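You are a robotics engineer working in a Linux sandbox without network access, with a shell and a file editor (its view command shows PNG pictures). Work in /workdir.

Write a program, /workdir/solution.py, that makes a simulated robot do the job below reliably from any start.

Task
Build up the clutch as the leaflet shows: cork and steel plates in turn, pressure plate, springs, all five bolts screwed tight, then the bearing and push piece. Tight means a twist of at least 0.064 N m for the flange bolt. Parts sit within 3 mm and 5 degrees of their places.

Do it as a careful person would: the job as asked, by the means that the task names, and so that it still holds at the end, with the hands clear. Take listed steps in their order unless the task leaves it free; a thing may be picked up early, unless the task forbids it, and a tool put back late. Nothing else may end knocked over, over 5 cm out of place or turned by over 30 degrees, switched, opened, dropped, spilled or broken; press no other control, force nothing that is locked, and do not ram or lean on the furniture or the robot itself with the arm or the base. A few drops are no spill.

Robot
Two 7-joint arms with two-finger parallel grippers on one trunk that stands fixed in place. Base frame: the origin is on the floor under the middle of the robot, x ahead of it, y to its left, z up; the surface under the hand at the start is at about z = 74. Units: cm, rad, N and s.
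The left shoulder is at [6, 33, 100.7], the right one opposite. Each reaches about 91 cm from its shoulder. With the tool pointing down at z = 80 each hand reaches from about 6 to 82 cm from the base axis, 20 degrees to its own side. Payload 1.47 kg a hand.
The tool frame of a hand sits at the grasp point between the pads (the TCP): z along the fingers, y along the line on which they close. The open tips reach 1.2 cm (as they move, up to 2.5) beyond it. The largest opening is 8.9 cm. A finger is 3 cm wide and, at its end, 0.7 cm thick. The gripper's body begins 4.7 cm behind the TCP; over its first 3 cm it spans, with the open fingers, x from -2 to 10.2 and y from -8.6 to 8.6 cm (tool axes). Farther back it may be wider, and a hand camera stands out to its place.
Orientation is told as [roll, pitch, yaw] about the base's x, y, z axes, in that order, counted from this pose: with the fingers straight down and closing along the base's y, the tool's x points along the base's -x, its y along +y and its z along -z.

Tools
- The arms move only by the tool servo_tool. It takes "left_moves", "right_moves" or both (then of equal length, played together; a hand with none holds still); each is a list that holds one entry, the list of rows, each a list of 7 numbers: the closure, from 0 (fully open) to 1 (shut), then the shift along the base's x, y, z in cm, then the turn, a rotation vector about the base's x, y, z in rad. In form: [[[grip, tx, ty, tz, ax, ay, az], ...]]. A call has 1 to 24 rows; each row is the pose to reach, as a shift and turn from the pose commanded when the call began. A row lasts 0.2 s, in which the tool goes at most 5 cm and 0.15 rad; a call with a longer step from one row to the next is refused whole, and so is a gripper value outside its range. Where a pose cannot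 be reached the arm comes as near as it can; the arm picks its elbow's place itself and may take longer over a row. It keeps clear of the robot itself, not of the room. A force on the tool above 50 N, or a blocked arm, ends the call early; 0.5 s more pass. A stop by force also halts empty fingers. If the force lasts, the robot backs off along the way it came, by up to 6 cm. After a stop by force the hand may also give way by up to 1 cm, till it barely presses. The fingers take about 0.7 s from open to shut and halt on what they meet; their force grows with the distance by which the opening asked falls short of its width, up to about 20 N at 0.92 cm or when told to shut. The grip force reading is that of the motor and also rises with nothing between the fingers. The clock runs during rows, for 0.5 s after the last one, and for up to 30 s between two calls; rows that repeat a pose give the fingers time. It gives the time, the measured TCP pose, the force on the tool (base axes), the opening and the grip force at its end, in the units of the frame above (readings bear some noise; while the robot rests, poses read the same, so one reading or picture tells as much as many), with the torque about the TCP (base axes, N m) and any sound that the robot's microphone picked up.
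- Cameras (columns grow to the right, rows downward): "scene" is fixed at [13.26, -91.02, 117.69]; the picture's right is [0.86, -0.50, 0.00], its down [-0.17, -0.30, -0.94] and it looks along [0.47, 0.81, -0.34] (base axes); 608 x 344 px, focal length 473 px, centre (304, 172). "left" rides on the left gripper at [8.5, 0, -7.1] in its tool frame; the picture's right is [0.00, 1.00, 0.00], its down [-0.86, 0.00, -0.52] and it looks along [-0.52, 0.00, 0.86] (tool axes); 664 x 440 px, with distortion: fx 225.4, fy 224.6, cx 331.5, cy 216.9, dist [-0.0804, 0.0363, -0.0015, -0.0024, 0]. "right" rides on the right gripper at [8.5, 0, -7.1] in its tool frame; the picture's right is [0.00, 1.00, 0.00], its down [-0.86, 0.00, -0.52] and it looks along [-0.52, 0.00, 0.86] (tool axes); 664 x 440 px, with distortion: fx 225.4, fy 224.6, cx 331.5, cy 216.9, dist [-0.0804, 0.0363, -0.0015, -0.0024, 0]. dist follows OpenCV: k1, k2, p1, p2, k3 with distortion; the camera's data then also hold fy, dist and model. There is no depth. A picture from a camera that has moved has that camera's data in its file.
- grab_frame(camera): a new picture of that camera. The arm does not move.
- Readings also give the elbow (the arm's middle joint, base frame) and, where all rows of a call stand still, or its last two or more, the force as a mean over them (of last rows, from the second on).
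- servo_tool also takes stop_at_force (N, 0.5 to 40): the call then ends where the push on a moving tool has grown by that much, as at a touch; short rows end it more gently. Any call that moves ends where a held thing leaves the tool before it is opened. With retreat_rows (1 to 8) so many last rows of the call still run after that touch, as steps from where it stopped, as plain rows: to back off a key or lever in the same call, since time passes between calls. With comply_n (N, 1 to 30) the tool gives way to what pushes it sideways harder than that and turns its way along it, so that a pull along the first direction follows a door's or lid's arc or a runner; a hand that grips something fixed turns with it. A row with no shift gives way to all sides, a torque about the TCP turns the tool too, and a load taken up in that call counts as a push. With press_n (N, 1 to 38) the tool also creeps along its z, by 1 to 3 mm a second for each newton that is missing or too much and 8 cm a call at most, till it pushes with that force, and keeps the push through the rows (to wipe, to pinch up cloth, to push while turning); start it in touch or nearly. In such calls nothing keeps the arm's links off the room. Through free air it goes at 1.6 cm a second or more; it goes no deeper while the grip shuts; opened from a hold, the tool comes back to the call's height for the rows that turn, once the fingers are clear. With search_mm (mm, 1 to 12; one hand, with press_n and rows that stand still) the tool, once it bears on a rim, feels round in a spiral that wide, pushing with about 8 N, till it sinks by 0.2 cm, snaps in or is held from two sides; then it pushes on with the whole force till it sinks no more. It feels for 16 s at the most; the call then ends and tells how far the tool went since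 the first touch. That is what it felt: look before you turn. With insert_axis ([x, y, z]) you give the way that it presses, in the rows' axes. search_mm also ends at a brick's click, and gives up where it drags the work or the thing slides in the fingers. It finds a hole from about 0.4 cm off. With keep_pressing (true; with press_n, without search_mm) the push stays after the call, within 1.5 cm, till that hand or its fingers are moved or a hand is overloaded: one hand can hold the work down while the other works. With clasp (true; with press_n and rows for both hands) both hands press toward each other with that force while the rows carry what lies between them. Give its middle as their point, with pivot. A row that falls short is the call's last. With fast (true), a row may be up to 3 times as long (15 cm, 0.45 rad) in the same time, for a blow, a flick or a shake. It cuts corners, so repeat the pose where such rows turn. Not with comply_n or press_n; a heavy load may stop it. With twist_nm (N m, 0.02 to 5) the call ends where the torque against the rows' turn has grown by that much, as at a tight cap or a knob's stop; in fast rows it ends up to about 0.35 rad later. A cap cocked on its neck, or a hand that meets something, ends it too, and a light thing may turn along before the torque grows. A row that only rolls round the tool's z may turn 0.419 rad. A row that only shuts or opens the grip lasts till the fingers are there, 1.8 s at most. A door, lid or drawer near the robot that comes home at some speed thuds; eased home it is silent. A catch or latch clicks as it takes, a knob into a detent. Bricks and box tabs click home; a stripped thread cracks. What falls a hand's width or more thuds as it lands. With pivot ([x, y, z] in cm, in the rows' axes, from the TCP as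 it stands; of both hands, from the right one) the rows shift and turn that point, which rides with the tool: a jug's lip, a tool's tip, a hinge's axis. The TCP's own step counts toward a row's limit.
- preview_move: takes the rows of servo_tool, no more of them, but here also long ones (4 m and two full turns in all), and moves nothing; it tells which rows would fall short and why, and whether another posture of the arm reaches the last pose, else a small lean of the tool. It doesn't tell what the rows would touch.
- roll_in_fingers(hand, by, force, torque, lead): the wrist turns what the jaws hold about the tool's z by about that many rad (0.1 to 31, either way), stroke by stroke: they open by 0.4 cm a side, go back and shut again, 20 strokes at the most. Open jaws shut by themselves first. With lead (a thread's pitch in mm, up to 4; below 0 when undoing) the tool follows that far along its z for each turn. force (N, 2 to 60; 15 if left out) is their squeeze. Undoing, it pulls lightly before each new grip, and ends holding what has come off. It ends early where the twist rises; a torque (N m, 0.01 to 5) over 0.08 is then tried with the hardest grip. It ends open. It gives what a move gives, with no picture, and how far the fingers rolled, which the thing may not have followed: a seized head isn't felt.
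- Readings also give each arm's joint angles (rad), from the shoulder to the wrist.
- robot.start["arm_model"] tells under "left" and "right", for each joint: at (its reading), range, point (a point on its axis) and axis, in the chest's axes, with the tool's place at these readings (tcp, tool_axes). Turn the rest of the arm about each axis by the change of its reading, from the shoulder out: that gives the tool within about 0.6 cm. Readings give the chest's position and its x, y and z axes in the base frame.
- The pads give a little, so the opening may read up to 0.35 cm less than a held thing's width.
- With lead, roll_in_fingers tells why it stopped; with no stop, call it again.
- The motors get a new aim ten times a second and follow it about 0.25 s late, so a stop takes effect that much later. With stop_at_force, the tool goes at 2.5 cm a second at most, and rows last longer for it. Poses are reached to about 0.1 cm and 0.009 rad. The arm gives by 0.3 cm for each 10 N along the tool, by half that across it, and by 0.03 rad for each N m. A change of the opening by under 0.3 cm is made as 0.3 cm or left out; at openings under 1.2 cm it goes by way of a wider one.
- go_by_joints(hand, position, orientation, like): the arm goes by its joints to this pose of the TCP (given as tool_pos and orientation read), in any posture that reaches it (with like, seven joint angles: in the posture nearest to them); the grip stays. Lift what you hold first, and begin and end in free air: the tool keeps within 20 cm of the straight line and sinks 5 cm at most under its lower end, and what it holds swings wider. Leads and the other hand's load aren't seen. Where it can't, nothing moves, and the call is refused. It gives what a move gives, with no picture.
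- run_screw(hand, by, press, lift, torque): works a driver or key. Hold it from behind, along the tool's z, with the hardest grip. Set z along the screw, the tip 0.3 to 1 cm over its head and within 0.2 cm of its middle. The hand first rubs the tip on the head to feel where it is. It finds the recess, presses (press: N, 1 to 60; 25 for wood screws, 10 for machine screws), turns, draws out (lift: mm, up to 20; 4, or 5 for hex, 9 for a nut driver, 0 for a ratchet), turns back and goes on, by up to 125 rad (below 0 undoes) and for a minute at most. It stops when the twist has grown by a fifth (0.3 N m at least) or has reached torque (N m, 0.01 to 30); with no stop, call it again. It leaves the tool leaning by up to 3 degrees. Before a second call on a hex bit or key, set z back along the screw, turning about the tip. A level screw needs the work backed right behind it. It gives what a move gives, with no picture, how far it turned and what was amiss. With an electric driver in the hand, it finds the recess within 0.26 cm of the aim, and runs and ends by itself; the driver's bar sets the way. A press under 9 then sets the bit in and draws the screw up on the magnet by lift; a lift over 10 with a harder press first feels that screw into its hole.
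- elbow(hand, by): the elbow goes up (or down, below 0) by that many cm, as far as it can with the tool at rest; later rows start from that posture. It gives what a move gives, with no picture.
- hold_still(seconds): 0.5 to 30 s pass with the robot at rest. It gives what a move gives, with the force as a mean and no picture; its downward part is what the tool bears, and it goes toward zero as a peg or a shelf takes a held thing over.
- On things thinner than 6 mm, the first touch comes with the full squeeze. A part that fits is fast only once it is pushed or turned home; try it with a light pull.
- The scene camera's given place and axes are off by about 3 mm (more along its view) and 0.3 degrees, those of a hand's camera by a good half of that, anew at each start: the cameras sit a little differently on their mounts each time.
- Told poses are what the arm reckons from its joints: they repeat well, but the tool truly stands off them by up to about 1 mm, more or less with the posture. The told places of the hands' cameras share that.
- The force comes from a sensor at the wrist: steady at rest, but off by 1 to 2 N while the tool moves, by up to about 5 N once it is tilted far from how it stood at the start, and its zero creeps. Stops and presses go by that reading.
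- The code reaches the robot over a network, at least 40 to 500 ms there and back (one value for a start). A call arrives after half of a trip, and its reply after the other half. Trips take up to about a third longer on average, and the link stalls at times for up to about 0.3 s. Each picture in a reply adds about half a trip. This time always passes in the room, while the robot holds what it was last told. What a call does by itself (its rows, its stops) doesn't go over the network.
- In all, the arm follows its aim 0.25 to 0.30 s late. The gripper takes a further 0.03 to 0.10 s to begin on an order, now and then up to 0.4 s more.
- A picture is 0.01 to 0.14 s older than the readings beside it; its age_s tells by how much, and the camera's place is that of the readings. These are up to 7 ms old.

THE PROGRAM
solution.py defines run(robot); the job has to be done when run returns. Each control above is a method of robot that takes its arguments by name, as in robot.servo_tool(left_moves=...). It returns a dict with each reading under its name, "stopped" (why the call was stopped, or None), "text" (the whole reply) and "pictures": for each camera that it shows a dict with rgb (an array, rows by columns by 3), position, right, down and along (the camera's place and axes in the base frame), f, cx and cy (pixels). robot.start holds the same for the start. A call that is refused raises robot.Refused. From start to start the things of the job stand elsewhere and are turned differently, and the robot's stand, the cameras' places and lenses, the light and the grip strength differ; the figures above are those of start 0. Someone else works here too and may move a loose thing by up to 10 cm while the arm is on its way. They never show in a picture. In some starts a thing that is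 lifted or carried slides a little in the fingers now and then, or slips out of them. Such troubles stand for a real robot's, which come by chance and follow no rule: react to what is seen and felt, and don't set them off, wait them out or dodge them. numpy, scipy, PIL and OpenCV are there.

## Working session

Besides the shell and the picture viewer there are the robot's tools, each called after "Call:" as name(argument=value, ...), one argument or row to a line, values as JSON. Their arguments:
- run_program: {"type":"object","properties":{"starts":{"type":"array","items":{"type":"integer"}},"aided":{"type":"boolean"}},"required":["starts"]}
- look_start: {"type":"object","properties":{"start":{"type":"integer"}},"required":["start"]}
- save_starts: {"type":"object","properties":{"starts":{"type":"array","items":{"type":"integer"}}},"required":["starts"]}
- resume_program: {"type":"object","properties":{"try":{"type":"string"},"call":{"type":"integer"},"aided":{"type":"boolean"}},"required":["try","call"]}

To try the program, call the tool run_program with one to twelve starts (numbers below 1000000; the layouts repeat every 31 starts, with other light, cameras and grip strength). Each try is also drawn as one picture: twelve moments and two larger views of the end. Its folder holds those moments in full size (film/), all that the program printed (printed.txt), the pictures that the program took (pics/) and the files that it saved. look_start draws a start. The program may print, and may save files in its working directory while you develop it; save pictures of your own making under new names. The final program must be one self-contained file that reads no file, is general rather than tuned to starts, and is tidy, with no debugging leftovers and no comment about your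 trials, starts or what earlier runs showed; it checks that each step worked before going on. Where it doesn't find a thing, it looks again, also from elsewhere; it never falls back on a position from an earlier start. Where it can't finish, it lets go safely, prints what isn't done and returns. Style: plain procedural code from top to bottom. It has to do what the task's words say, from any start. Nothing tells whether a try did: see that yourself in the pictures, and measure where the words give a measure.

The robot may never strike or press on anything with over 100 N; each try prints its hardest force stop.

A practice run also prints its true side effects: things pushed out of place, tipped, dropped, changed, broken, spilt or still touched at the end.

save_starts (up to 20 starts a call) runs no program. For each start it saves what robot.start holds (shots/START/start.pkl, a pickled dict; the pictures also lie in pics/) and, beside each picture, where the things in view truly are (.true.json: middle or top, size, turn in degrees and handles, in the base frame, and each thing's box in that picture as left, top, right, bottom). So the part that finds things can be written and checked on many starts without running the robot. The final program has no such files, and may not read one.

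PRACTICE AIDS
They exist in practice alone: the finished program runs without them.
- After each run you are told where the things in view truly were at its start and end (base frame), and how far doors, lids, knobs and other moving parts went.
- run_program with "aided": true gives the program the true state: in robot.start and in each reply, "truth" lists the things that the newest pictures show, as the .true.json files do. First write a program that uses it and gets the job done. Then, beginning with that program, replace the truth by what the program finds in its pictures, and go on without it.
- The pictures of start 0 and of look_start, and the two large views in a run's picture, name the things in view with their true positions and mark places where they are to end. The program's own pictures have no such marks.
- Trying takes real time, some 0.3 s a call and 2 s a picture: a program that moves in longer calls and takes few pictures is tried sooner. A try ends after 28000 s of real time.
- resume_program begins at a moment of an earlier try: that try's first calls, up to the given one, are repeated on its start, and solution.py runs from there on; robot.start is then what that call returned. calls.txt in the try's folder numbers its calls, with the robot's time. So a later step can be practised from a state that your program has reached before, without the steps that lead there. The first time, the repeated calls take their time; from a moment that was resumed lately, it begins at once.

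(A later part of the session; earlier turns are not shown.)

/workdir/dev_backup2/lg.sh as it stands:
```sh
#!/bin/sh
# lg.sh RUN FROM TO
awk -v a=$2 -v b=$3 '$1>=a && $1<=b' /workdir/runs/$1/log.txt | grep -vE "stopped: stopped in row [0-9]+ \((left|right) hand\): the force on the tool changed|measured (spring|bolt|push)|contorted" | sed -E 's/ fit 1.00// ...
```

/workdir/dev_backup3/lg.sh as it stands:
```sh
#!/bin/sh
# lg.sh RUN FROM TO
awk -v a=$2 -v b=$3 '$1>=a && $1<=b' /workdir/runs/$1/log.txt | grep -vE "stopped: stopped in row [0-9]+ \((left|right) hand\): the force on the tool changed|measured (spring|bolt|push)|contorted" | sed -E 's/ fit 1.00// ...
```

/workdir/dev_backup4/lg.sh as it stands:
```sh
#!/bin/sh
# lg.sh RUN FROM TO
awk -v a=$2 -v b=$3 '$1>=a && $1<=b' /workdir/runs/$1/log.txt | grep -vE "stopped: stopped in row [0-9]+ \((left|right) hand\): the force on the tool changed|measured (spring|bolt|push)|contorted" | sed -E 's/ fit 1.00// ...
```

Call:
run_program(
  starts=[13,14,15,18,19,20,22,25,26,27,28,29],
  aided=true,
)

```text
start 13: the program ran to its end; ended at 2454 s after 993 calls; force stops 0; side effects: none; picture: runs/022_start13/film.png
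truly, at the start (base frame, cm): cork friction plate middle [55.5, 4.0, 75.5], turned -90.0 degrees; steel clutch plate middle [57.0, -35.8, 75.5], turned -84.0 degrees; cork friction plate middle [55.5, 20.0, 75.5], turned -64.0 degrees; steel clutch plate middle [55.6, -51.8, 75.5], turned -62.0 degrees; cork friction plate middle [71.7, 3.9, 75.5], turned -40.0 degrees; steel clutch plate middle [78.1, -51.0, 75.5], turned -32.0 degrees; cork friction plate middle [71.5, 20.0, 75.5], turned -12.0 degrees; pressure plate middle [71.5, -34.0, 75.6], turned -73.0 degrees; clutch spring middle [46.0, -0.1, 75.6], turned -50.0 degrees; clutch spring middle [81.5, 14.1, 75.6], turned -18.0 degrees; clutch spring middle [52.5, -23.4, 76.4], turned 150.0 degrees; clutch spring middle [78.7, -48.3, 76.1], turned -159.0 degrees; clutch spring middle [77.7, -17.3, 77.0], turned -108.0 degrees; release bearing middle [64.4, 16.1, 75.3], turned 106.0 degrees; push piece middle [47.1, -19.0, 75.2], turned -103.0 degrees; flange bolt middle [69.0, -7.0, 75.5], turned -90.0 degrees
truly, at the end (base frame, cm): cork friction plate middle [56.5, -15.0, 78.1], turned -90.0 degrees; cork friction plate middle [56.4, -15.0, 79.5], turned -45.0 degrees; cork friction plate middle [56.5, -15.0, 79.1], turned -90.0 degrees; cork friction plate middle [56.5, -15.0, 78.6], turned 0.0 degrees; pressure plate middle [56.5, -14.9, 80.7], turned -18.0 degrees; clutch spring middle [57.4, -12.3, 80.9], turned -57.0 degrees; clutch spring middle [54.2, -16.6, 80.9], turned 95.0 degrees; clutch spring middle [57.4, -17.7, 80.9], turned 0.0 degrees; clutch spring middle [54.2, -13.3, 80.9], turned 7.0 degrees; release bearing middle [56.6, -14.9, 82.3], turned -138.0 degrees; push piece middle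 [56.6, -14.9, 82.8], turned -101.0 degrees; flange bolt middle [59.3, -15.0, 82.7], turned 115.0 degrees; flange bolt middle [57.4, -17.7, 82.7], turned 91.0 degrees; flange bolt middle [57.4, -12.3, 82.7], turned 136.0 degrees; flange bolt middle [54.2, -16.7, 82.7], turned 6.0 degrees; flange bolt middle [54.2, -13.3, 82.7], turned -127.0 degrees
Setback: the steel slipped out
Setback: the grip on the steel failed
Setback: the grip on the steel failed
Setback: the grip on the steel failed
Setback: the grip on the steel failed
The clutch is built up.

start 14: the program ran to its end; ended at 2688 s after 1067 calls; force stops 0; side effects: none; picture: runs/022_start14/film.png
truly, at the start (base frame, cm): cork friction plate middle [55.0, 10.6, 75.5], turned -83.0 degrees; steel clutch plate middle [48.3, -30.6, 75.5], turned -81.0 degrees; cork friction plate middle [53.1, 26.4, 75.5], turned -57.0 degrees; steel clutch plate middle [47.6, -46.6, 75.5], turned -59.0 degrees; cork friction plate middle [71.5, 9.0, 75.5], turned -38.0 degrees; steel clutch plate middle [75.1, -45.3, 75.5], turned -35.0 degrees; cork friction plate middle [71.5, 25.0, 75.5], turned -12.0 degrees; pressure plate middle [64.2, -29.8, 75.6], turned -86.0 degrees; clutch spring middle [47.8, 1.4, 75.6], turned 76.0 degrees; clutch spring middle [70.0, 7.8, 76.1], turned -115.0 degrees; clutch spring middle [65.8, 4.1, 75.0], turned -78.0 degrees; clutch spring middle [76.3, 2.7, 74.7], turned 5.0 degrees; clutch spring middle [75.0, -6.6, 77.0], turned 105.0 degrees; release bearing middle [81.4, 17.1, 74.5], turned 10.0 degrees; push piece middle [77.0, -14.0, 75.4], turned -90.0 degrees; flange bolt middle [69.0, -2.0, 75.5], turned -90.0 degrees
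truly, at the end (base frame, cm): cork friction plate middle [56.6, -10.0, 79.5], turned -90.0 degrees; pressure plate middle [56.5, -10.1, 80.7], turned -90.0 degrees; clutch spring middle [59.4, -10.0, 80.9], turned 45.0 degrees; clutch spring middle [54.2, -8.3, 80.9], turned -148.0 degrees; clutch spring middle [54.2, -11.7, 80.9], turned 119.0 degrees; clutch spring middle [57.3, -12.7, 80.9], turned 83.0 degrees; clutch spring middle [57.4, -7.3, 80.9], turned 135.0 degrees; release bearing middle [56.5, -10.1, 82.3], turned 0.0 degrees; flange bolt middle [57.4, -7.3, 82.7], turned 109.0 degrees; flange bolt middle [59.4, -10.0, 82.7], turned -9.0 degrees; flange bolt middle [54.2, -8.3, 82.7], turned 110.0 degrees; flange bolt middle [57.4, -12.7, 82.7], turned -130.0 degrees; flange bolt middle [54.2, -11.7, 82.7], turned 170.0 degrees; ribbed board middle [48.0, -38.6, 74.7], turned -92.0 degrees; sprocket carrier middle [61.0, 65.0, 82.2], turned -90.0 degrees; ribbed board middle [54.0, 18.5, 74.7], turned -83.0 degrees
Setback: the bolt is not in its seat
Setback: the bolt is not where it was
Setback: the grip on the bolt failed
Setback: the bolt has moved
The clutch is built up.

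start 15: the program ran to its end; ended at 3445 s after 1422 calls; force stops 0; side effects: none; picture: runs/022_start15/film.png
truly, at the start (base frame, cm): cork friction plate middle [60.8, 10.6, 75.5], turned -89.0 degrees; steel clutch plate middle [58.6, -28.8, 75.5], turned -86.0 degrees; cork friction plate middle [60.4, 26.6, 75.5], turned -63.0 degrees; steel clutch plate middle [56.6, -44.7, 75.5], turned -64.0 degrees; cork friction plate middle [76.5, 9.0, 75.5], turned -38.0 degrees; steel clutch plate middle [72.5, -46.6, 75.5], turned -42.0 degrees; cork friction plate middle [76.5, 25.0, 75.5], turned -12.0 degrees; pressure plate middle [76.5, -29.0, 75.6], turned -73.0 degrees; clutch spring middle [50.5, 3.2, 75.6], turned -95.0 degrees; clutch spring middle [50.1, -2.1, 74.7], turned -90.0 degrees; clutch spring middle [64.7, -22.0, 74.7], turned -71.0 degrees; clutch spring middle [57.3, -28.8, 76.1], turned 91.0 degrees; clutch spring middle [64.2, -41.9, 75.6], turned 53.0 degrees; release bearing middle [83.1, 16.9, 74.5], turned -18.0 degrees; push piece middle [82.0, -14.0, 75.4], turned -90.0 degrees; flange bolt middle [63.0, -18.7, 75.4], turned -123.0 degrees
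truly, at the end (base frame, cm): cork friction plate middle [61.5, -10.0, 79.5], turned -90.0 degrees; cork friction plate middle [61.5, -10.1, 79.1], turned -45.0 degrees; cork friction plate middle [61.5, -10.0, 78.1], turned -90.0 degrees; cork friction plate middle [61.5, -10.0, 78.6], turned 0.0 degrees; pressure plate middle [61.5, -10.0, 80.7], turned -90.0 degrees; clutch spring middle [64.4, -10.0, 80.9], turned -124.0 degrees; clutch spring middle [59.2, -11.7, 80.9], turned -110.0 degrees; clutch spring middle [62.4, -12.7, 80.9], turned 27.0 degrees; clutch spring middle [59.2, -8.3, 80.9], turned 142.0 degrees; clutch spring middle [62.4, -7.3, 80.9], turned 56.0 degrees; release bearing middle [61.6, -10.0, 82.3], turned 38.0 degrees; push piece middle [61.6, -10.0, 82.8], turned 30.0 degrees; flange bolt middle [62.4, -12.7, 82.7], turned 92.0 degrees; flange bolt middle [64.3, -10.0, 82.7], turned 98.0 degrees; flange bolt middle [59.2, -11.7, 82.7], turned 110.0 degrees; flange bolt middle [62.4, -7.3, 82.7], turned 115.0 degrees
Setback: the bolt is not where it was
Setback: the spring does not go in
Setback: the spring does not go in
Setback: the spring does not go in
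Setback: the spring does not go in
Setback: the spring does not go in
Setback: the spring is held askew
Setback: the bolt is not where it was
Setback: the push piece was not taken over
Setback: the push piece was not taken over
The clutch is built up.

start 18: the program ran to its end; ended at 2104 s after 760 calls; force stops 0; side effects: none; picture: runs/022_start18/film.png
truly, at the start (base frame, cm): cork friction plate middle [44.0, 5.3, 75.5], turned -76.0 degrees; steel clutch plate middle [48.1, -35.2, 75.5], turned -69.0 degrees; cork friction plate middle [40.1, 20.8, 75.5], turned -50.0 degrees; steel clutch plate middle [50.8, -51.0, 75.5], turned -47.0 degrees; cork friction plate middle [62.8, 5.9, 75.5], turned -37.0 degrees; steel clutch plate middle [76.6, -51.7, 75.5], turned -40.0 degrees; cork friction plate middle [62.5, 21.9, 75.5], turned -11.0 degrees; pressure plate middle [68.0, -34.3, 75.6], turned -78.0 degrees; clutch spring middle [80.5, 21.2, 75.6], turned 158.0 degrees; clutch spring middle [63.0, 7.4, 75.2], turned -89.0 degrees; clutch spring middle [44.9, 6.4, 75.7], turned -68.0 degrees; clutch spring middle [58.0, 12.8, 75.6], turned 134.0 degrees; clutch spring middle [84.7, -52.6, 75.6], turned -20.0 degrees; release bearing middle [37.6, 10.4, 75.3], turned 63.0 degrees; push piece middle [47.3, -19.7, 75.2], turned 7.0 degrees; flange bolt middle [69.0, -7.0, 75.5], turned -90.0 degrees
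truly, at the end (base frame, cm): cork friction plate middle [56.5, -15.0, 79.5], turned -135.0 degrees; cork friction plate middle [56.5, -15.0, 79.1], turned -90.0 degrees; cork friction plate middle [56.5, -14.9, 78.1], turned 90.0 degrees; cork friction plate middle [56.5, -15.0, 78.6], turned 0.0 degrees; pressure plate middle [56.6, -15.0, 80.7], turned -90.0 degrees; clutch spring middle [57.4, -12.3, 80.9], turned 78.0 degrees; clutch spring middle [54.2, -16.7, 80.9], turned 47.0 degrees; clutch spring middle [57.4, -17.7, 80.9], turned -140.0 degrees; clutch spring middle [59.4, -15.0, 80.9], turned 121.0 degrees; clutch spring middle [54.2, -13.3, 80.9], turned 0.0 degrees; release bearing middle [56.5, -15.0, 82.3], turned 0.0 degrees; push piece middle [56.5, -15.0, 82.8], turned 5.0 degrees; flange bolt middle [57.4, -12.3, 82.7], turned 118.0 degrees; flange bolt middle [59.3, -15.0, 82.7], turned 96.0 degrees; flange bolt middle [54.2, -16.7, 82.7], turned 160.0 degrees; flange bolt middle [57.4, -17.7, 82.7], turned 94.0 degrees
Setback: the bearing is not where it was
The clutch is built up.

start 19: the program ran to its end; ended at 2449 s after 994 calls; force stops 0; side effects: none; picture: runs/022_start19/film.png
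truly, at the start (base frame, cm): cork friction plate middle [45.6, 6.6, 75.5], turned -88.0 degrees; steel clutch plate middle [52.4, -34.7, 75.5], turned -77.0 degrees; cork friction plate middle [45.0, 22.6, 75.5], turned -62.0 degrees; steel clutch plate middle [53.0, -50.6, 75.5], turned -55.0 degrees; cork friction plate middle [71.5, 4.0, 75.5], turned -38.0 degrees; steel clutch plate middle [71.3, -51.2, 75.5], turned -38.0 degrees; cork friction plate middle [71.5, 20.0, 75.5], turned -12.0 degrees; pressure plate middle [71.5, -34.0, 75.6], turned -73.0 degrees; clutch spring middle [63.5, -0.9, 74.7], turned -71.0 degrees; clutch spring middle [78.8, -45.5, 75.6], turned -43.0 degrees; clutch spring middle [45.7, -24.6, 75.6], turned 55.0 degrees; clutch spring middle [59.5, -5.3, 75.6], turned 40.0 degrees; clutch spring middle [46.3, -4.5, 75.6], turned 86.0 degrees; release bearing middle [77.0, 8.8, 75.2], turned -76.0 degrees; push piece middle [77.0, -19.0, 75.4], turned -90.0 degrees; flange bolt middle [69.0, -7.0, 75.5], turned -90.0 degrees
truly, at the end (base frame, cm): cork friction plate middle [56.5, -15.0, 78.6], turned 180.0 degrees; cork friction plate middle [56.5, -15.0, 79.1], turned -90.0 degrees; cork friction plate middle [56.5, -15.0, 79.5], turned -45.0 degrees; cork friction plate middle [56.5, -15.0, 78.1], turned 0.0 degrees; pressure plate middle [56.5, -15.0, 80.7], turned -19.0 degrees; clutch spring middle [57.4, -17.7, 80.9], turned 42.0 degrees; clutch spring middle [54.2, -16.7, 80.9], turned -101.0 degrees; clutch spring middle [59.4, -15.0, 80.9], turned 88.0 degrees; clutch spring middle [54.2, -13.4, 80.9], turned 86.0 degrees; clutch spring middle [57.4, -12.3, 80.9], turned 79.0 degrees; release bearing middle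 [56.5, -15.1, 82.3], turned -151.0 degrees; push piece middle [56.6, -15.1, 82.8], turned -163.0 degrees; flange bolt middle [57.4, -12.3, 82.7], turned 115.0 degrees; flange bolt middle [54.2, -13.3, 82.7], turned 114.0 degrees; flange bolt middle [54.2, -16.7, 82.7], turned 52.0 degrees; flange bolt middle [59.3, -15.0, 82.7], turned 116.0 degrees
Setback: the bearing slipped out
Setback: the bolt slipped out
Setback: the bolt is not where it was
Setback: the bearing is not where it was
The clutch is built up.

start 20: the program ran to its end; ended at 2316 s after 1017 calls; force stops 0; side effects: none; picture: runs/022_start20/film.png
truly, at the start (base frame, cm): cork friction plate middle [41.4, 2.1, 75.5], turned -106.0 degrees; steel clutch plate middle [53.8, -35.1, 75.5], turned -93.0 degrees; cork friction plate middle [45.7, 17.5, 75.5], turned -80.0 degrees; steel clutch plate middle [49.8, -50.6, 75.5], turned -71.0 degrees; cork friction plate middle [71.5, 4.0, 75.5], turned -38.0 degrees; steel clutch plate middle [78.2, -49.8, 75.5], turned -19.0 degrees; cork friction plate middle [71.5, 20.0, 75.5], turned -12.0 degrees; pressure plate middle [70.1, -34.9, 75.6], turned -87.0 degrees; clutch spring middle [81.1, 11.7, 75.6], turned 88.0 degrees; clutch spring middle [64.6, 8.3, 75.6], turned 32.0 degrees; clutch spring middle [59.2, -33.7, 77.2], turned -88.0 degrees; clutch spring middle [61.5, -30.5, 75.6], turned 80.0 degrees; clutch spring middle [48.9, -49.8, 76.1], turned 129.0 degrees; release bearing middle [41.3, -17.5, 74.5], turned 93.0 degrees; push piece middle [65.9, -20.3, 75.2], turned -172.0 degrees; flange bolt middle [58.0, -1.0, 74.9], turned 23.0 degrees
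truly, at the end (base frame, cm): cork friction plate middle [56.5, -15.0, 79.5], turned -180.0 degrees; cork friction plate middle [56.5, -15.0, 78.1], turned -45.0 degrees; cork friction plate middle [56.5, -15.0, 79.1], turned -90.0 degrees; cork friction plate middle [56.4, -15.0, 78.6], turned 0.0 degrees; pressure plate middle [56.5, -15.0, 80.7], turned -90.0 degrees; clutch spring middle [57.4, -17.7, 80.9], turned -160.0 degrees; clutch spring middle [54.2, -13.3, 80.9], turned 51.0 degrees; clutch spring middle [59.3, -15.0, 80.9], turned 68.0 degrees; clutch spring middle [54.2, -16.7, 80.9], turned 138.0 degrees; release bearing middle [56.6, -15.0, 82.3], turned 119.0 degrees; push piece middle [56.6, -15.0, 82.8], turned -110.0 degrees; flange bolt middle [57.4, -12.3, 82.7], turned -128.0 degrees; flange bolt middle [54.2, -13.3, 82.7], turned -126.0 degrees; flange bolt middle [57.4, -17.7, 82.7], turned 32.0 degrees; flange bolt middle [54.2, -16.7, 82.7], turned 94.0 degrees; flange bolt middle [59.3, -15.0, 82.7], turned 117.0 degrees
Setback: the spring does not go in
Setback: the spring does not go in
The clutch is built up.

start 22: the program ran to its end; ended at 1913 s after 782 calls; force stops 0; side effects: none; picture: runs/022_start22/film.png
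truly, at the start (base frame, cm): cork friction plate middle [52.4, 21.0, 75.5], turned -87.0 degrees; steel clutch plate middle [47.9, -19.4, 75.5], turned -69.0 degrees; cork friction plate middle [51.6, 36.9, 75.5], turned -61.0 degrees; steel clutch plate middle [50.6, -35.2, 75.5], turned -47.0 degrees; cork friction plate middle [68.4, 21.8, 75.5], turned -35.0 degrees; steel clutch plate middle [73.3, -36.9, 75.5], turned -29.0 degrees; cork friction plate middle [67.6, 37.8, 75.5], turned -9.0 degrees; pressure plate middle [70.0, -19.1, 75.6], turned -74.0 degrees; clutch spring middle [52.2, 34.9, 75.2], turned -145.0 degrees; clutch spring middle [68.4, 29.7, 76.1], turned 118.0 degrees; clutch spring middle [58.9, 24.8, 75.6], turned 88.0 degrees; clutch spring middle [53.7, -15.1, 75.6], turned -75.0 degrees; clutch spring middle [68.3, -37.1, 77.2], turned -4.0 degrees; release bearing middle [81.1, -24.7, 74.5], turned -170.0 degrees; push piece middle [76.2, -4.0, 75.4], turned -92.0 degrees; flange bolt middle [68.6, 8.3, 75.5], turned -92.0 degrees
truly, at the end (base frame, cm): cork friction plate middle [56.5, 0.0, 78.1], turned -135.0 degrees; cork friction plate middle [56.5, 0.0, 78.6], turned -45.0 degrees; cork friction plate middle [56.5, 0.0, 79.5], turned -45.0 degrees; cork friction plate middle [56.5, 0.0, 79.1], turned -135.0 degrees; pressure plate middle [56.6, 0.0, 80.7], turned -90.0 degrees; clutch spring middle [57.4, -2.7, 80.9], turned 98.0 degrees; clutch spring middle [54.2, -1.7, 80.9], turned 53.0 degrees; clutch spring middle [54.2, 1.7, 80.9], turned 78.0 degrees; clutch spring middle [59.4, 0.0, 80.9], turned -66.0 degrees; clutch spring middle [57.4, 2.7, 80.9], turned 73.0 degrees; release bearing middle [56.7, 0.1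, 82.3], turned -120.0 degrees; push piece middle [56.7, 0.0, 82.8], turned 85.0 degrees; flange bolt middle [54.2, 1.7, 82.7], turned 110.0 degrees; flange bolt middle [57.4, 2.7, 82.7], turned 109.0 degrees; flange bolt middle [59.3, 0.0, 82.7], turned 92.0 degrees; flange bolt middle [57.4, -2.7, 82.7], turned 130.0 degrees
Setback: the cork slipped out
The clutch is built up.

start 25: the program ran to its end; ended at 2099 s after 848 calls; force stops 0; side effects: none; picture: runs/022_start25/film.png
truly, at the start (base frame, cm): cork friction plate middle [47.9, 22.6, 75.5], turned -110.0 degrees; steel clutch plate middle [54.6, -20.0, 75.5], turned -87.0 degrees; cork friction plate middle [53.4, 37.6, 75.5], turned -84.0 degrees; steel clutch plate middle [52.5, -35.9, 75.5], turned -65.0 degrees; cork friction plate middle [71.5, 19.0, 75.5], turned -38.0 degrees; steel clutch plate middle [73.3, -36.4, 75.5], turned -39.0 degrees; cork friction plate middle [71.5, 35.0, 75.5], turned -12.0 degrees; pressure plate middle [71.5, -19.0, 75.6], turned -73.0 degrees; clutch spring middle [70.5, 20.4, 75.2], turned 22.0 degrees; clutch spring middle [61.3, 7.4, 75.5], turned -107.0 degrees; clutch spring middle [49.2, 9.4, 75.6], turned -31.0 degrees; clutch spring middle [59.9, -13.9, 75.6], turned 125.0 degrees; clutch spring middle [50.4, -23.7, 77.2], turned -89.0 degrees; release bearing middle [63.7, -7.1, 75.6], turned 26.0 degrees; push piece middle [51.2, -9.8, 75.2], turned -100.0 degrees; flange bolt middle [69.0, 8.0, 75.5], turned -90.0 degrees
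truly, at the end (base frame, cm): cork friction plate middle [56.5, 0.0, 78.1], turned -90.0 degrees; cork friction plate middle [56.5, -0.1, 79.1], turned 180.0 degrees; cork friction plate middle [56.5, 0.0, 79.5], turned 45.0 degrees; pressure plate middle [56.5, 0.0, 80.7], turned -18.0 degrees; clutch spring middle [57.4, -2.7, 80.9], turned -48.0 degrees; clutch spring middle [57.3, 2.7, 80.9], turned 139.0 degrees; clutch spring middle [59.3, -0.1, 80.9], turned -55.0 degrees; release bearing middle [56.5, 0.0, 82.3], turned 40.0 degrees; push piece middle [56.5, 0.0, 82.8], turned -92.0 degrees; flange bolt middle [54.2, 1.7, 82.7], turned 110.0 degrees; flange bolt middle [57.4, 2.7, 82.7], turned 97.0 degrees; flange bolt middle [57.4, -2.7, 82.7], turned -127.0 degrees; flange bolt middle [54.2, -1.7, 82.7], turned 130.0 degrees; flange bolt middle [59.3, 0.0, 82.7], turned 11.0 degrees; ribbed board middle [50.6, 30.1, 74.7], turned -110.0 degrees; ribbed board middle [53.6, -27.9, 74.7], turned -98.0 degrees
Setback: the spring does not go in
The clutch is built up.

start 26: the program ran to its end; ended at 1944 s after 775 calls; force stops 0; side effects: none; picture: runs/022_start26/film.png
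truly, at the start (base frame, cm): cork friction plate middle [49.6, 10.1, 75.5], turned -96.0 degrees; steel clutch plate middle [50.5, -28.8, 75.5], turned -93.0 degrees; cork friction plate middle [51.2, 26.1, 75.5], turned -70.0 degrees; steel clutch plate middle [46.6, -44.3, 75.5], turned -71.0 degrees; cork friction plate middle [70.9, 11.7, 75.5], turned -33.0 degrees; steel clutch plate middle [73.1, -45.2, 75.5], turned -31.0 degrees; cork friction plate middle [69.6, 27.6, 75.5], turned -7.0 degrees; pressure plate middle [66.5, -30.2, 75.6], turned -92.0 degrees; clutch spring middle [55.8, 17.4, 74.7], turned 147.0 degrees; clutch spring middle [59.0, 0.5, 75.6], turned 2.0 degrees; clutch spring middle [48.4, -37.8, 75.2], turned 75.0 degrees; clutch spring middle [71.3, -9.2, 77.0], turned 48.0 degrees; clutch spring middle [51.7, 5.5, 77.3], turned -85.0 degrees; release bearing middle [75.6, -2.0, 75.9], turned 54.0 degrees; push piece middle [47.1, -12.3, 75.2], turned 137.0 degrees; flange bolt middle [69.0, -2.0, 75.5], turned -90.0 degrees
truly, at the end (base frame, cm): cork friction plate middle [56.5, -10.0, 79.5], turned -135.0 degrees; cork friction plate middle [56.5, -10.0, 78.1], turned -45.0 degrees; cork friction plate middle [56.5, -10.0, 79.1], turned 0.0 degrees; pressure plate middle [56.4, -10.0, 80.7], turned -90.0 degrees; clutch spring middle [59.4, -10.0, 80.9], turned 68.0 degrees; clutch spring middle [57.4, -12.7, 80.9], turned -94.0 degrees; clutch spring middle [57.4, -7.3, 80.9], turned 35.0 degrees; release bearing middle [56.5, -10.0, 82.3], turned 48.0 degrees; push piece middle [56.5, -10.0, 82.8], turned 142.0 degrees; flange bolt middle [59.3, -10.0, 82.7], turned 93.0 degrees; flange bolt middle [57.4, -12.7, 82.7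], turned -126.0 degrees; flange bolt middle [54.2, -8.3, 82.7], turned 109.0 degrees; flange bolt middle [57.4, -7.3, 82.7], turned 136.0 degrees; ribbed board middle [48.5, -36.5, 74.7], turned -104.0 degrees; cush rubber middle [62.4, 60.6, 80.2], turned -90.0 degrees; sprocket carrier middle [61.0, 65.0, 82.2], turned -90.0 degrees
The clutch is built up.

start 27: the program ran to its end; ended at 2010 s after 877 calls; force stops 0; side effects: none; picture: runs/022_start27/film.png
truly, at the start (base frame, cm): cork friction plate middle [58.0, 38.0, 75.5], turned -76.0 degrees; steel clutch plate middle [60.5, -4.0, 75.5], turned -79.0 degrees; cork friction plate middle [54.1, 53.5, 75.5], turned -50.0 degrees; steel clutch plate middle [60.5, -20.0, 75.5], turned -57.0 degrees; cork friction plate middle [76.5, 34.0, 75.5], turned -38.0 degrees; steel clutch plate middle [83.8, -20.8, 75.5], turned -33.0 degrees; cork friction plate middle [76.5, 50.0, 75.5], turned -12.0 degrees; pressure plate middle [76.5, -4.0, 75.6], turned -73.0 degrees; clutch spring middle [60.4, 6.7, 76.4], turned 151.0 degrees; clutch spring middle [61.7, -1.1, 76.1], turned 121.0 degrees; clutch spring middle [68.4, 26.6, 74.7], turned -179.0 degrees; clutch spring middle [83.6, -21.9, 75.2], turned 141.0 degrees; clutch spring middle [66.9, 0.3, 74.7], turned 118.0 degrees; release bearing middle [77.5, 31.6, 75.0], turned -123.0 degrees; push piece middle [61.4, 24.2, 75.2], turned -73.0 degrees; flange bolt middle [64.0, 5.4, 74.9], turned 176.0 degrees
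truly, at the end (base frame, cm): cork friction plate middle [61.5, 15.0, 79.5], turned -90.0 degrees; cork friction plate middle [61.6, 15.0, 78.6], turned -90.0 degrees; cork friction plate middle [61.5, 15.0, 79.1], turned 45.0 degrees; pressure plate middle [61.5, 15.0, 80.7], turned -90.0 degrees; clutch spring middle [64.4, 15.0, 80.9], turned -125.0 degrees; clutch spring middle [62.4, 17.7, 80.9], turned 148.0 degrees; clutch spring middle [59.2, 16.7, 80.9], turned 31.0 degrees; clutch spring middle [62.4, 12.3, 80.9], turned -146.0 degrees; clutch spring middle [59.2, 13.3, 80.9], turned -2.0 degrees; release bearing middle [61.5, 14.9, 82.3], turned -168.0 degrees; push piece middle [61.5, 14.9, 82.8], turned -70.0 degrees; flange bolt middle [62.4, 12.3, 82.7], turned -110.0 degrees; flange bolt middle [62.4, 17.7, 82.7], turned -110.0 degrees; flange bolt middle [59.2, 13.3, 82.7], turned -110.0 degrees; flange bolt middle [64.4, 15.0, 82.7], turned 132.0 degrees; flange bolt middle [59.2, 16.7, 82.7], turned -109.0 degrees
Setback: the grip on the spring failed
The clutch is built up.

start 28: the program ran to its end; ended at 2720 s after 1150 calls; force stops 0; side effects: none; picture: runs/022_start28/film.png
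truly, at the start (base frame, cm): cork friction plate middle [60.3, 2.3, 75.5], turned -90.0 degrees; steel clutch plate middle [51.1, -34.9, 75.5], turned -60.0 degrees; cork friction plate middle [60.3, 18.3, 75.5], turned -64.0 degrees; steel clutch plate middle [56.2, -50.0, 75.5], turned -38.0 degrees; cork friction plate middle [76.5, 4.0, 75.5], turned -38.0 degrees; steel clutch plate middle [83.3, -51.2, 75.5], turned -32.0 degrees; cork friction plate middle [76.5, 20.0, 75.5], turned -12.0 degrees; pressure plate middle [76.1, -34.3, 75.6], turned -79.0 degrees; clutch spring middle [76.0, 28.6, 74.7], turned -64.0 degrees; clutch spring middle [76.5, 17.5, 75.2], turned -35.0 degrees; clutch spring middle [59.3, -42.8, 74.7], turned 146.0 degrees; clutch spring middle [55.1, -4.8, 74.7], turned -69.0 degrees; clutch spring middle [62.0, -25.7, 74.7], turned -178.0 degrees; release bearing middle [75.8, 1.8, 75.0], turned 84.0 degrees; push piece middle [70.6, -10.5, 75.2], turned 105.0 degrees; flange bolt middle [43.6, -4.4, 74.9], turned 116.0 degrees
truly, at the end (base frame, cm): cork friction plate middle [61.4, -15.0, 78.6], turned -45.0 degrees; cork friction plate middle [61.5, -15.0, 79.5], turned -45.0 degrees; pressure plate middle [61.5, -15.0, 80.7], turned -90.0 degrees; clutch spring middle [59.2, -13.3, 80.9], turned -155.0 degrees; clutch spring middle [59.2, -16.7, 80.9], turned -93.0 degrees; clutch spring middle [62.4, -12.4, 80.9], turned -34.0 degrees; clutch spring middle [62.4, -17.7, 80.9], turned -53.0 degrees; clutch spring middle [64.3, -15.0, 80.9], turned -2.0 degrees; release bearing middle [61.5, -15.0, 82.3], turned 81.0 degrees; push piece middle [61.5, -15.0, 82.8], turned 115.0 degrees; flange bolt middle [59.2, -13.3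, 82.7], turned -126.0 degrees; flange bolt middle [64.3, -15.0, 82.7], turned 157.0 degrees; flange bolt middle [62.4, -12.3, 82.7], turned 134.0 degrees; flange bolt middle [62.4, -17.7, 82.7], turned -28.0 degrees; flange bolt middle [59.2, -16.7, 82.7], turned 94.0 degrees; ribbed board middle [53.6, -42.4, 74.7], turned -71.0 degrees
Setback: the grip on the spring failed
Setback: the spring does not go in
Setback: the grip on the spring failed
Setback: the grip on the bolt failed
Setback: the grip on the bolt failed
Setback: the grip on the bolt failed
The clutch is built up.

start 29: the program ran to its end; ended at 1910 s after 804 calls; force stops 0; side effects: none; picture: runs/022_start29/film.png
truly, at the start (base frame, cm): cork friction plate middle [53.4, 6.7, 75.5], turned -111.0 degrees; steel clutch plate middle [60.5, -34.0, 75.5], turned -79.0 degrees; cork friction plate middle [59.2, 21.7, 75.5], turned -85.0 degrees; steel clutch plate middle [60.5, -50.0, 75.5], turned -57.0 degrees; cork friction plate middle [76.4, 4.0, 75.5], turned -38.0 degrees; steel clutch plate middle [79.2, -49.8, 75.5], turned -25.0 degrees; cork friction plate middle [76.5, 20.0, 75.5], turned -12.0 degrees; pressure plate middle [76.5, -34.0, 75.6], turned -73.0 degrees; clutch spring middle [65.3, -33.0, 77.2], turned 101.0 degrees; clutch spring middle [77.9, 2.5, 75.8], turned -112.0 degrees; clutch spring middle [52.3, -32.0, 74.7], turned -95.0 degrees; clutch spring middle [55.8, -21.1, 76.4], turned 52.0 degrees; clutch spring middle [70.6, -14.0, 75.3], turned 40.0 degrees; release bearing middle [72.9, 16.4, 76.2], turned -68.0 degrees; push piece middle [71.0, -23.9, 75.2], turned -37.0 degrees; flange bolt middle [74.0, -7.0, 75.5], turned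 -90.0 degrees
truly, at the end (base frame, cm): cork friction plate middle [61.5, -15.0, 78.1], turned -180.0 degrees; cork friction plate middle [61.5, -15.0, 78.6], turned -45.0 degrees; cork friction plate middle [61.5, -15.0, 79.1], turned -90.0 degrees; cork friction plate middle [61.5, -15.0, 79.5], turned 0.0 degrees; pressure plate middle [61.5, -15.0, 80.7], turned -90.0 degrees; clutch spring middle [62.4, -12.3, 80.9], turned 180.0 degrees; clutch spring middle [62.4, -17.7, 80.9], turned -179.0 degrees; clutch spring middle [59.2, -16.7, 80.9], turned 55.0 degrees; clutch spring middle [64.4, -15.0, 80.9], turned -173.0 degrees; clutch spring middle [59.2, -13.3, 80.9], turned -148.0 degrees; release bearing middle [61.4, -15.0, 82.3], turned -28.0 degrees; push piece middle [61.4, -15.0, 82.8], turned -44.0 degrees; flange bolt middle [64.3, -15.0, 82.7], turned 116.0 degrees; flange bolt middle [59.2, -13.3, 82.7], turned 111.0 degrees; flange bolt middle [62.4, -17.7, 82.7], turned 111.0 degrees; flange bolt middle [62.4, -12.3, 82.7], turned 116.0 degrees
Setback: the bolt is not where it was
The clutch is built up.
```

```bash
cd /workdir/dev; cp -r /workdir/dev /workdir/dev_backup5; ls ../runs/022_start14/film | tail -4; python st.py 022 spring | grep '!!\|th.*th.*th' | cut -c1-200
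```

```text
08_1400s.png
09_1798s.png
10_2246s.png
11_2688s.png
13 888 r fit t0 z77.0 ln0.10 r0.00 g1.44 m0.34/18/.76 th-0.04 th0.72 m0.45/1/.89 th0.18 th1.36 m0.13/1/.89 th0.31 th3.06 top-0.07
13 1007 l fit t0 z75.6 ln0.30 r0.00 g1.44 m0.05/13/.89 th0.07 th0.89 m0.07/3/.90 th0.11 th1.13 top-0.06
13 1154 r fit t89 z74.75 ln0.95 r0.00 g1.44 m0.26/12/.84 th-0.02 th0.54 m0.15/14/.59 th0.27 th0.84 m0.72/9/.28 th0.5 th1.74 top-0.05
15 638 r fit t89 z74.74 ln0.95 r0.00 g1.44 m0.23/34/.76 th-0.04 th1.04 m0.11/20/.78 th0.87 th1.34 m0.07/4/.77 th1.25 th1.9 !!spring does not go in
15 817 l fit t89 z74.71 ln0.95 r0.00 g1.44 m0.09/13/.76 th0.01 th0.92 m0.72/40/.77 th0.1 th0.77 m0.56/11/.85 th1.47 th1.59 !!spring does not go in
15 1012 l fit t89 z74.74 ln0.95 r0.00 g1.44 m0.72/51/.78 th0.31 th1.22 m0.55/8/.84 th1.51 th1.73 m0.03/7/.89 th1.38 th1.66 !!spring does not go in
15 1247 r fit t89 z74.71 ln0.95 r0.00 g1.47 m0.12/25/.79 th-0.05 th1.59 m0.20/19/.77 th0.03 th1.79 m0.11/1/.73 th0.01 th1.71 !!spring does not go in
15 1439 l fit t89 z74.71 ln0.95 r0.00 g1.44 m0.14/36/.73 th0.97 th1.94 m0.63/9/.72 th0.99 th1.35 m0.40/5/.86 th1.53 th1.48 !!spring does not go in
15 1731 l fit t89 z74.72 ln0.95 r0.00 g1.44 m0.86/55/.77 th0.35 th1.28 m0.89/58/.85 !!spring is held askew
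19 654 r fit t0 z75.6 ln0.10 r0.00 g1.56 m0.41/25/.78 th0.4 th0.81 m0.93/1/.85 th2.66 th2.66 top-0.11
20 499 r fit t0 z75.6 ln0.00 r0.00 g1.57 m0.03/9/.89 th0.02 th1.14 m0.11/3/.90 th0.07 th0.29 m0.16/4/.88 th0.11 th1.08 !!spring does not go in
20 654 r fit t0 z75.6 ln0.00 r0.00 g1.57 m0.05/8/.90 th0.05 th1.3 m0.05/1/.89 th2.66 th2.66 top-0.11
20 718 l fit t0 z75.6 ln0.30 r0.00 g1.57 m0.35/27/.78 th-0.08 th1.47 m0.11/17/.87 th0.27 th0.79 m0.17/3/.91 th0.3 th0.9 !!spring does not go in
25 593 r fit t89 z74.78 ln0.95 r0.00 g1.44 m0.15/9/.79 th0.02 th1.77 m0.02/2/.85 th0.1 th1.85 m0.05/2/.71 th0.14 th1.8 !!spring does not go in
27 554 r fit t89 z75.25 ln0.95 r0.34 g2.79 !!grip on the spring failed
28 448 l rough t89 z74.71 ln0.00 r0.53 g0.0 !!grip on the spring failed
28 623 r fit t89 z74.72 ln0.95 r0.00 g1.43 m0.27/32/.81 th0.14 th1.54 m0.08/8/.91 th0.1 th1.8 m0.04/2/.91 th0.17 th1.87 !!spring does not go in
28 952 r rough t88 z74.79 ln0.00 r0.45 g0.0 !!grip on the spring failed
```

View /workdir/runs/022_start14/film.png

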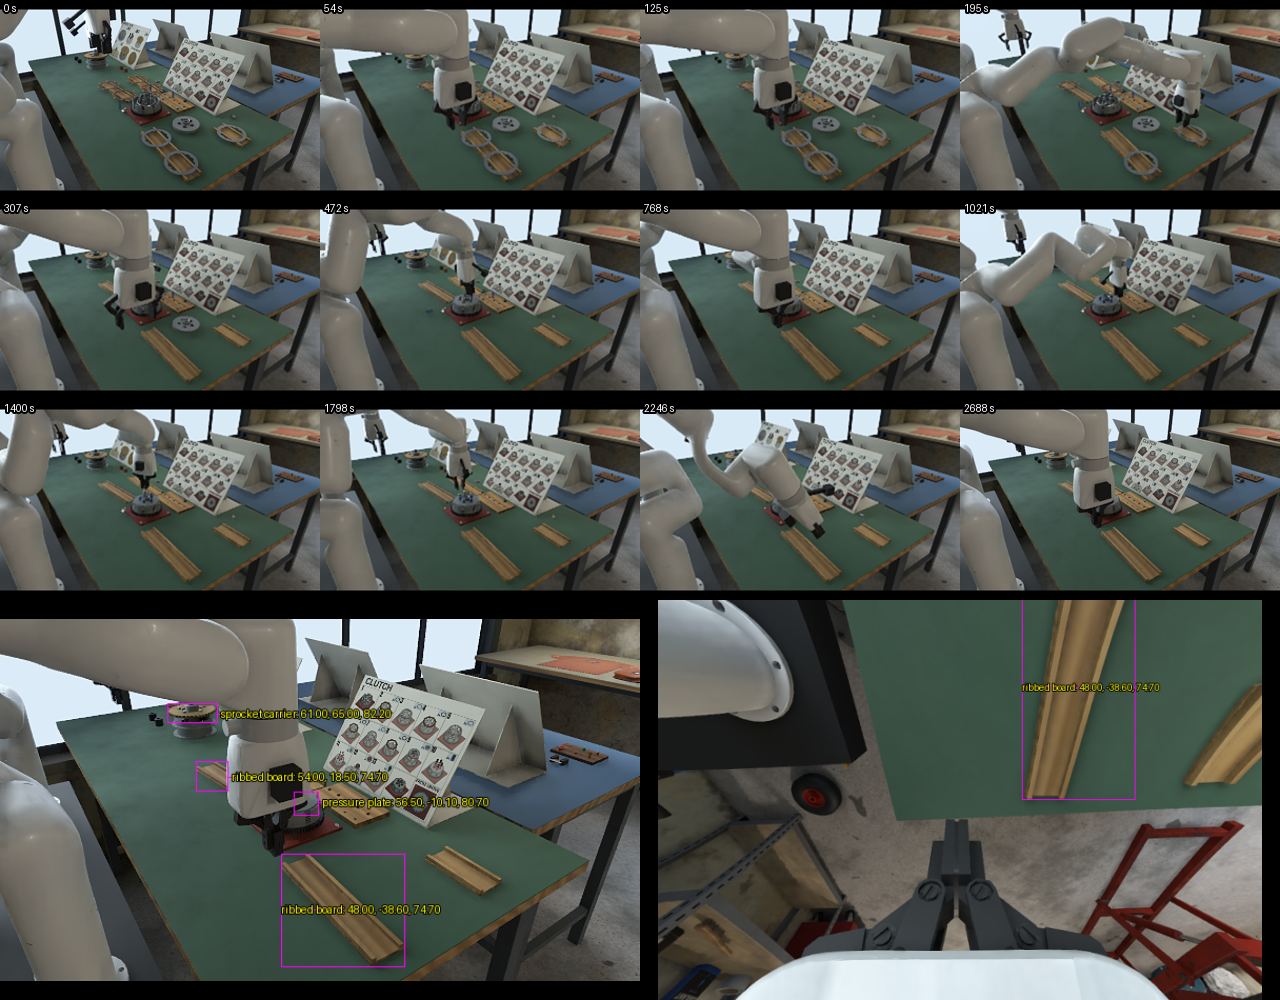

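```bash
cd /workdir/dev; tail -9 ../runs/022_start14/log.txt | cut -c1-150; python st.py 022 spring | grep -v '!!' | cut -c1-120 | awk '{print}' | sed 's/ r0.00//' | grep -v "fit t0 .*th2.6[0-9] th2.6[0-9] top" | head -50; ./lg.sh 022_start20 495 600 150
```

```text
2655  grip right fit lean 0.10 cost 0.2 open 2.9 rise 0.00 [76.62, -14.15, 78.42]
2661  shut short 0.0 gap 1.6 of 1.6 [0.04, -0.02, 0.02] [-0.8, 0.7, -0.3]
2666   expected push piece [58.01, -0.68, 86.43] tilt 0 yaw 19 fit 1.00 pic 208 TRUTH [-0.01, 0.08, -0.03] yaw -70 tilt 0
2666   measured push piece [57.94, -0.67, 86.39] tilt 4 yaw 19 fit 0.74 pic 208 TRUTH [0.06, 0.07, 0.01] yaw -70 tilt 0
2669   posts [] [0.0, 0.0, 0.0]
2669  seat right [56.46, -10.06, 86.51] entry 87.09 lean 0.02 q7 2.3
2673   feel [0.01, -0.0] depth 0.62 [-1.2, 1.3, -0.3]
2684    stopped: stopped in row 12 (right hand): the force on the tool changed by as much as was asked; the commanded
2684   top push piece [0.04, 0.03, -0.19]
13 784 r fit t0 z76.4 ln0.00 g1.48 m0.10/1/.89 th3.32 th3.32 top-0.06
13 835 l fit t0 z75.6 ln0.00 g1.55 m0.03/9/.90 th-0.04 th1.62 top-0.06
13 888 r fit t0 z77.0 ln0.10 g1.44 m0.34/18/.76 th-0.04 th0.72 m0.45/1/.89 th0.18 th1.36 m0.13/1/.89 th0.31 th3.06
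13 1007 l fit t0 z75.6 ln0.30 g1.44 m0.05/13/.89 th0.07 th0.89 m0.07/3/.90 th0.11 th1.13 top-0.06
13 1118 r rough t87 z75.24 ln0.20 g1.44 REST
13 1154 r fit t89 z74.75 ln0.95 g1.44 m0.26/12/.84 th-0.02 th0.54 m0.15/14/.59 th0.27 th0.84 m0.72/9/.28 th0.5 th1
14 306 l pass t86 z74.93 ln0.00 g1.45 REST
14 450 r fit t0 z75.6 ln0.00 g1.51 m0.21/8/.89 th2.03 th2.03 top-0.25
14 503 r fit t0 z77.0 ln0.10 g1.47 m0.19/3/.89 th2.56 th2.56 top-0.24
14 561 l fit t0 z76.1 ln0.00 g1.51 m0.24/7/.91 th1.46 th2.66 top-0.08
14 614 r fit t89 z74.68 ln0.95 g1.45 m0.18/7/.75 th2.91 th2.91 top-0.22
14 702 l rough t89 z74.75 ln0.50 r0.10 g1.45 REST
14 739 l fit t89 z74.69 ln0.95 g1.45 m0.08/1/.91 th1.4 th1.4 top-0.1
15 463 r fit t0 z75.6 ln0.00 g1.57 m0.04/6/.89 th0.02 th2.62 top-0.09
15 507 r fit t0 z75.6 ln0.00 g1.44 m0.05/6/.89 th1.83 th3.37 top-0.08
15 553 r fit t0 z76.1 ln0.00 g1.57 m0.04/8/.88 th0.01 th1.33 top-0.09
15 611 r rough t89 z74.8 ln0.00 g1.44 REST
15 1669 r fit t89 z74.73 ln0.95 g1.44 m0.07/4/.71 th-0.06 th2.6 top-0.11
15 1859 r fit t89 z74.73 ln0.95 g1.6 m0.21/6/.46 th-0.09 th2.82 top-0.09
18 495 r fit t0 z75.6 ln0.00 g1.56 m0.17/6/.90 th2.14 th2.14 top-0.1
18 550 l fit t0 z75.6 ln0.20 g1.44 m0.06/6/.90 th2.28 th2.81 top-0.08
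18 615 r fit t0 z75.6 ln0.40 g1.51 m0.04/1/.86 th2.98 th2.98 top-0.11
18 673 l fit t89 z75.16 ln0.95 g1.44 m0.14/6/.89 th2.51 th2.51 top-0.09
18 732 l fit t73 z75.68 ln0.80 r0.08 g1.44 m0.02/1/.86 th1.26 th1.26 top-0.1
19 495 r fit t0 z75.6 ln0.00 g1.52 m0.11/7/.91 th0.06 th2.64 top-0.1
19 550 l fit t0 z75.6 ln0.00 g1.52 m0.13/7/.91 th2.49 th2.49 top-0.16
19 604 r fit t0 z75.6 ln0.00 g1.56 m0.07/8/.89 th2.74 th2.74 top-0.09
19 747 l pass t89 z74.68 ln0.00 g1.44 m0.08/-4/.91 P1.44 m0.18/5/.86 th2.54 th2.54 top-0.11
20 243 r fit t0 z77.22 ln0.00 g1.57 REST
20 396 r fit t0 z75.6 ln0.00 g1.51 m0.06/7/.89 th2.19 th2.19 top-0.13
20 442 l fit t0 z75.6 ln0.00 g1.57 m0.12/9/.90 th1.16 th2.88 top-0.07
20 914 r fit t0 z76.1 ln0.00 g1.57 m0.09/4/.87 th0.2 th2.57 top-0.12
22 303 r fit t0 z77.29 ln0.00 g1.56 REST
22 490 r fit t0 z75.6 ln0.00 g1.56 m0.03/5/.88 th2.29 th2.29 top-0.09
22 527 r fit t0 z75.6 ln0.00 g1.56 m0.17/8/.88 th0.95 th2.79 top-0.08
22 579 l fit t0 z75.6 ln0.00 g1.52 m0.06/2/.88 th2.49 th2.49 top-0.08
22 619 l fit t0 z76.1 ln0.00 g1.44 m0.10/6/.88 th2.03 th2.03 top-0.08
22 663 l fit t89 z75.25 ln0.95 g1.44 m0.18/2/.86 th1.92 th1.92 top-0.08
25 245 r fit t0 z77.24 ln0.00 g1.56 REST
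25 408 r fit t0 z75.6 ln0.00 g1.56 m0.07/8/.90 th2.17 th2.17 top-0.05
25 447 r fit t0 z75.6 ln0.00 g1.44 m0.09/6/.89 th1.26 th1.75 top-0.08
25 501 r fit t0 z75.6 ln0.00 g1.52 m0.06/8/.89 th1.41 th2.91 top-0.09
25 560 l rough t89 z75.51 ln0.00 r0.33 g3.43 REST
25 787 r fit t89 z74.8 ln0.95 g1.44 m0.21/7/.80 th2.72 th2.72 top-0.08
25 838 l rough t89 z75.19 ln0.00 g3.43 REST
25 868 l fit t89 z74.62 ln0.95 r0.02 g1.44 m0.06/5/.71 th2.36 th2.36 top-0.25
26 278 l fit t0 z77.3 ln0.00 g1.56 REST
26 417 r fit t0 z75.6 ln0.00 g1.48 m0.28/9/.90 th1.83 th3.29 top-0.08
26 465 r fit t0 z77.0 ln0.00 g1.43 m0.06/1/.89 th1.95 th1.95 top-0.07
26 516 l fit t0 z75.6 ln0.00 g1.56 m0.02/0/.92 th2.57 th2.57 top-0.12
496  seen spring [38.87 -10.33 75.6] tilt 0 yaw 0 fit 0.90 pic 76 TRUTH [0.03 -0.17 0.0] yaw 7 tilt 0
499    last view 4.5 0.84
499  hover spring [38.87 -10.33 75.6] tilt 0 yaw 0 fit 0.91 pic 77 TRUTH [0.03 -0.17 0.0] yaw 7 tilt 0
499  grip right fit lean 0.00 cost 0.0 open 2.8 rise 0.00 [38.87 -10.33 78.83]
507  shut short 0.0 gap 1.57 of 1.5 [0.02 0.04 0.04] [-0.2 -0.2 0.7]
510   expected spring [41.48 -14.88 86.45] tilt 0 yaw -20 pic 78 TRUTH [0.02 -0.02 0.05] yaw -14 tilt 2
512   posts [0 1 3 4] [-0.01 -0.03 0.0]
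512  seat right [53.86 -12.82 84.7] entry 87.49 lean 0.17 q7 1.5
518   thread [0.44 -0.02] depth 0.02 of 2.79
522    stopped: stopped in row 5 (right hand): it sank and bears again or is held from two sides; the commanded pos
522   thread [0.16 0.08] depth 1.14 of 2.79
530    stopped: stopped in row 5 (right hand): it sank and bears again or is held from two sides; the commanded pos
533   expected spring [47.62 -11.61 86.53] tilt 0 yaw 0 pic 80 TRUTH [-0.02 0.01 0.17] yaw -6 tilt 4
535   posts [0 1 3 4] [0.0 -0.01 0.0]
535  seat right [53.67 -12.9 84.51] entry 87.46 lean 0.23 q7 1.2
541   thread [0.68 -0.01] depth 0.07 of 2.96
546   thread [-0.07 -0.38] depth 0.29 of 2.96
552    stopped: stopped in row 5 (right hand): it sank and bears again or is held from two sides; the commanded pos
554   expected spring [47.65 -11.63 86.49] tilt 0 yaw 0 pic 82 TRUTH [0.25 -0.17 0.21] yaw -7 tilt 14
556   posts [0 1 3 4] [0.0 -0.03 0.0]
556  seat right [53.76 -12.97 84.65] entry 87.5 lean 0.15 q7 1.1
562   thread [0.39 0.06] depth 0.11 of 2.85
570    stopped: stopped in row 5 (right hand): it sank and bears again or is held from two sides; the commanded pos
570   thread [-0.28 -0.1] depth 1.08 of 2.85
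586    stopped: stopped in row 5 (right hand): it sank and bears again or is held from two sides; the commanded pos
587 SETBACK the spring does not go in
596  set down spring [49.92 -0.72 75.6] [-0.0 -0.0 1.0]
```

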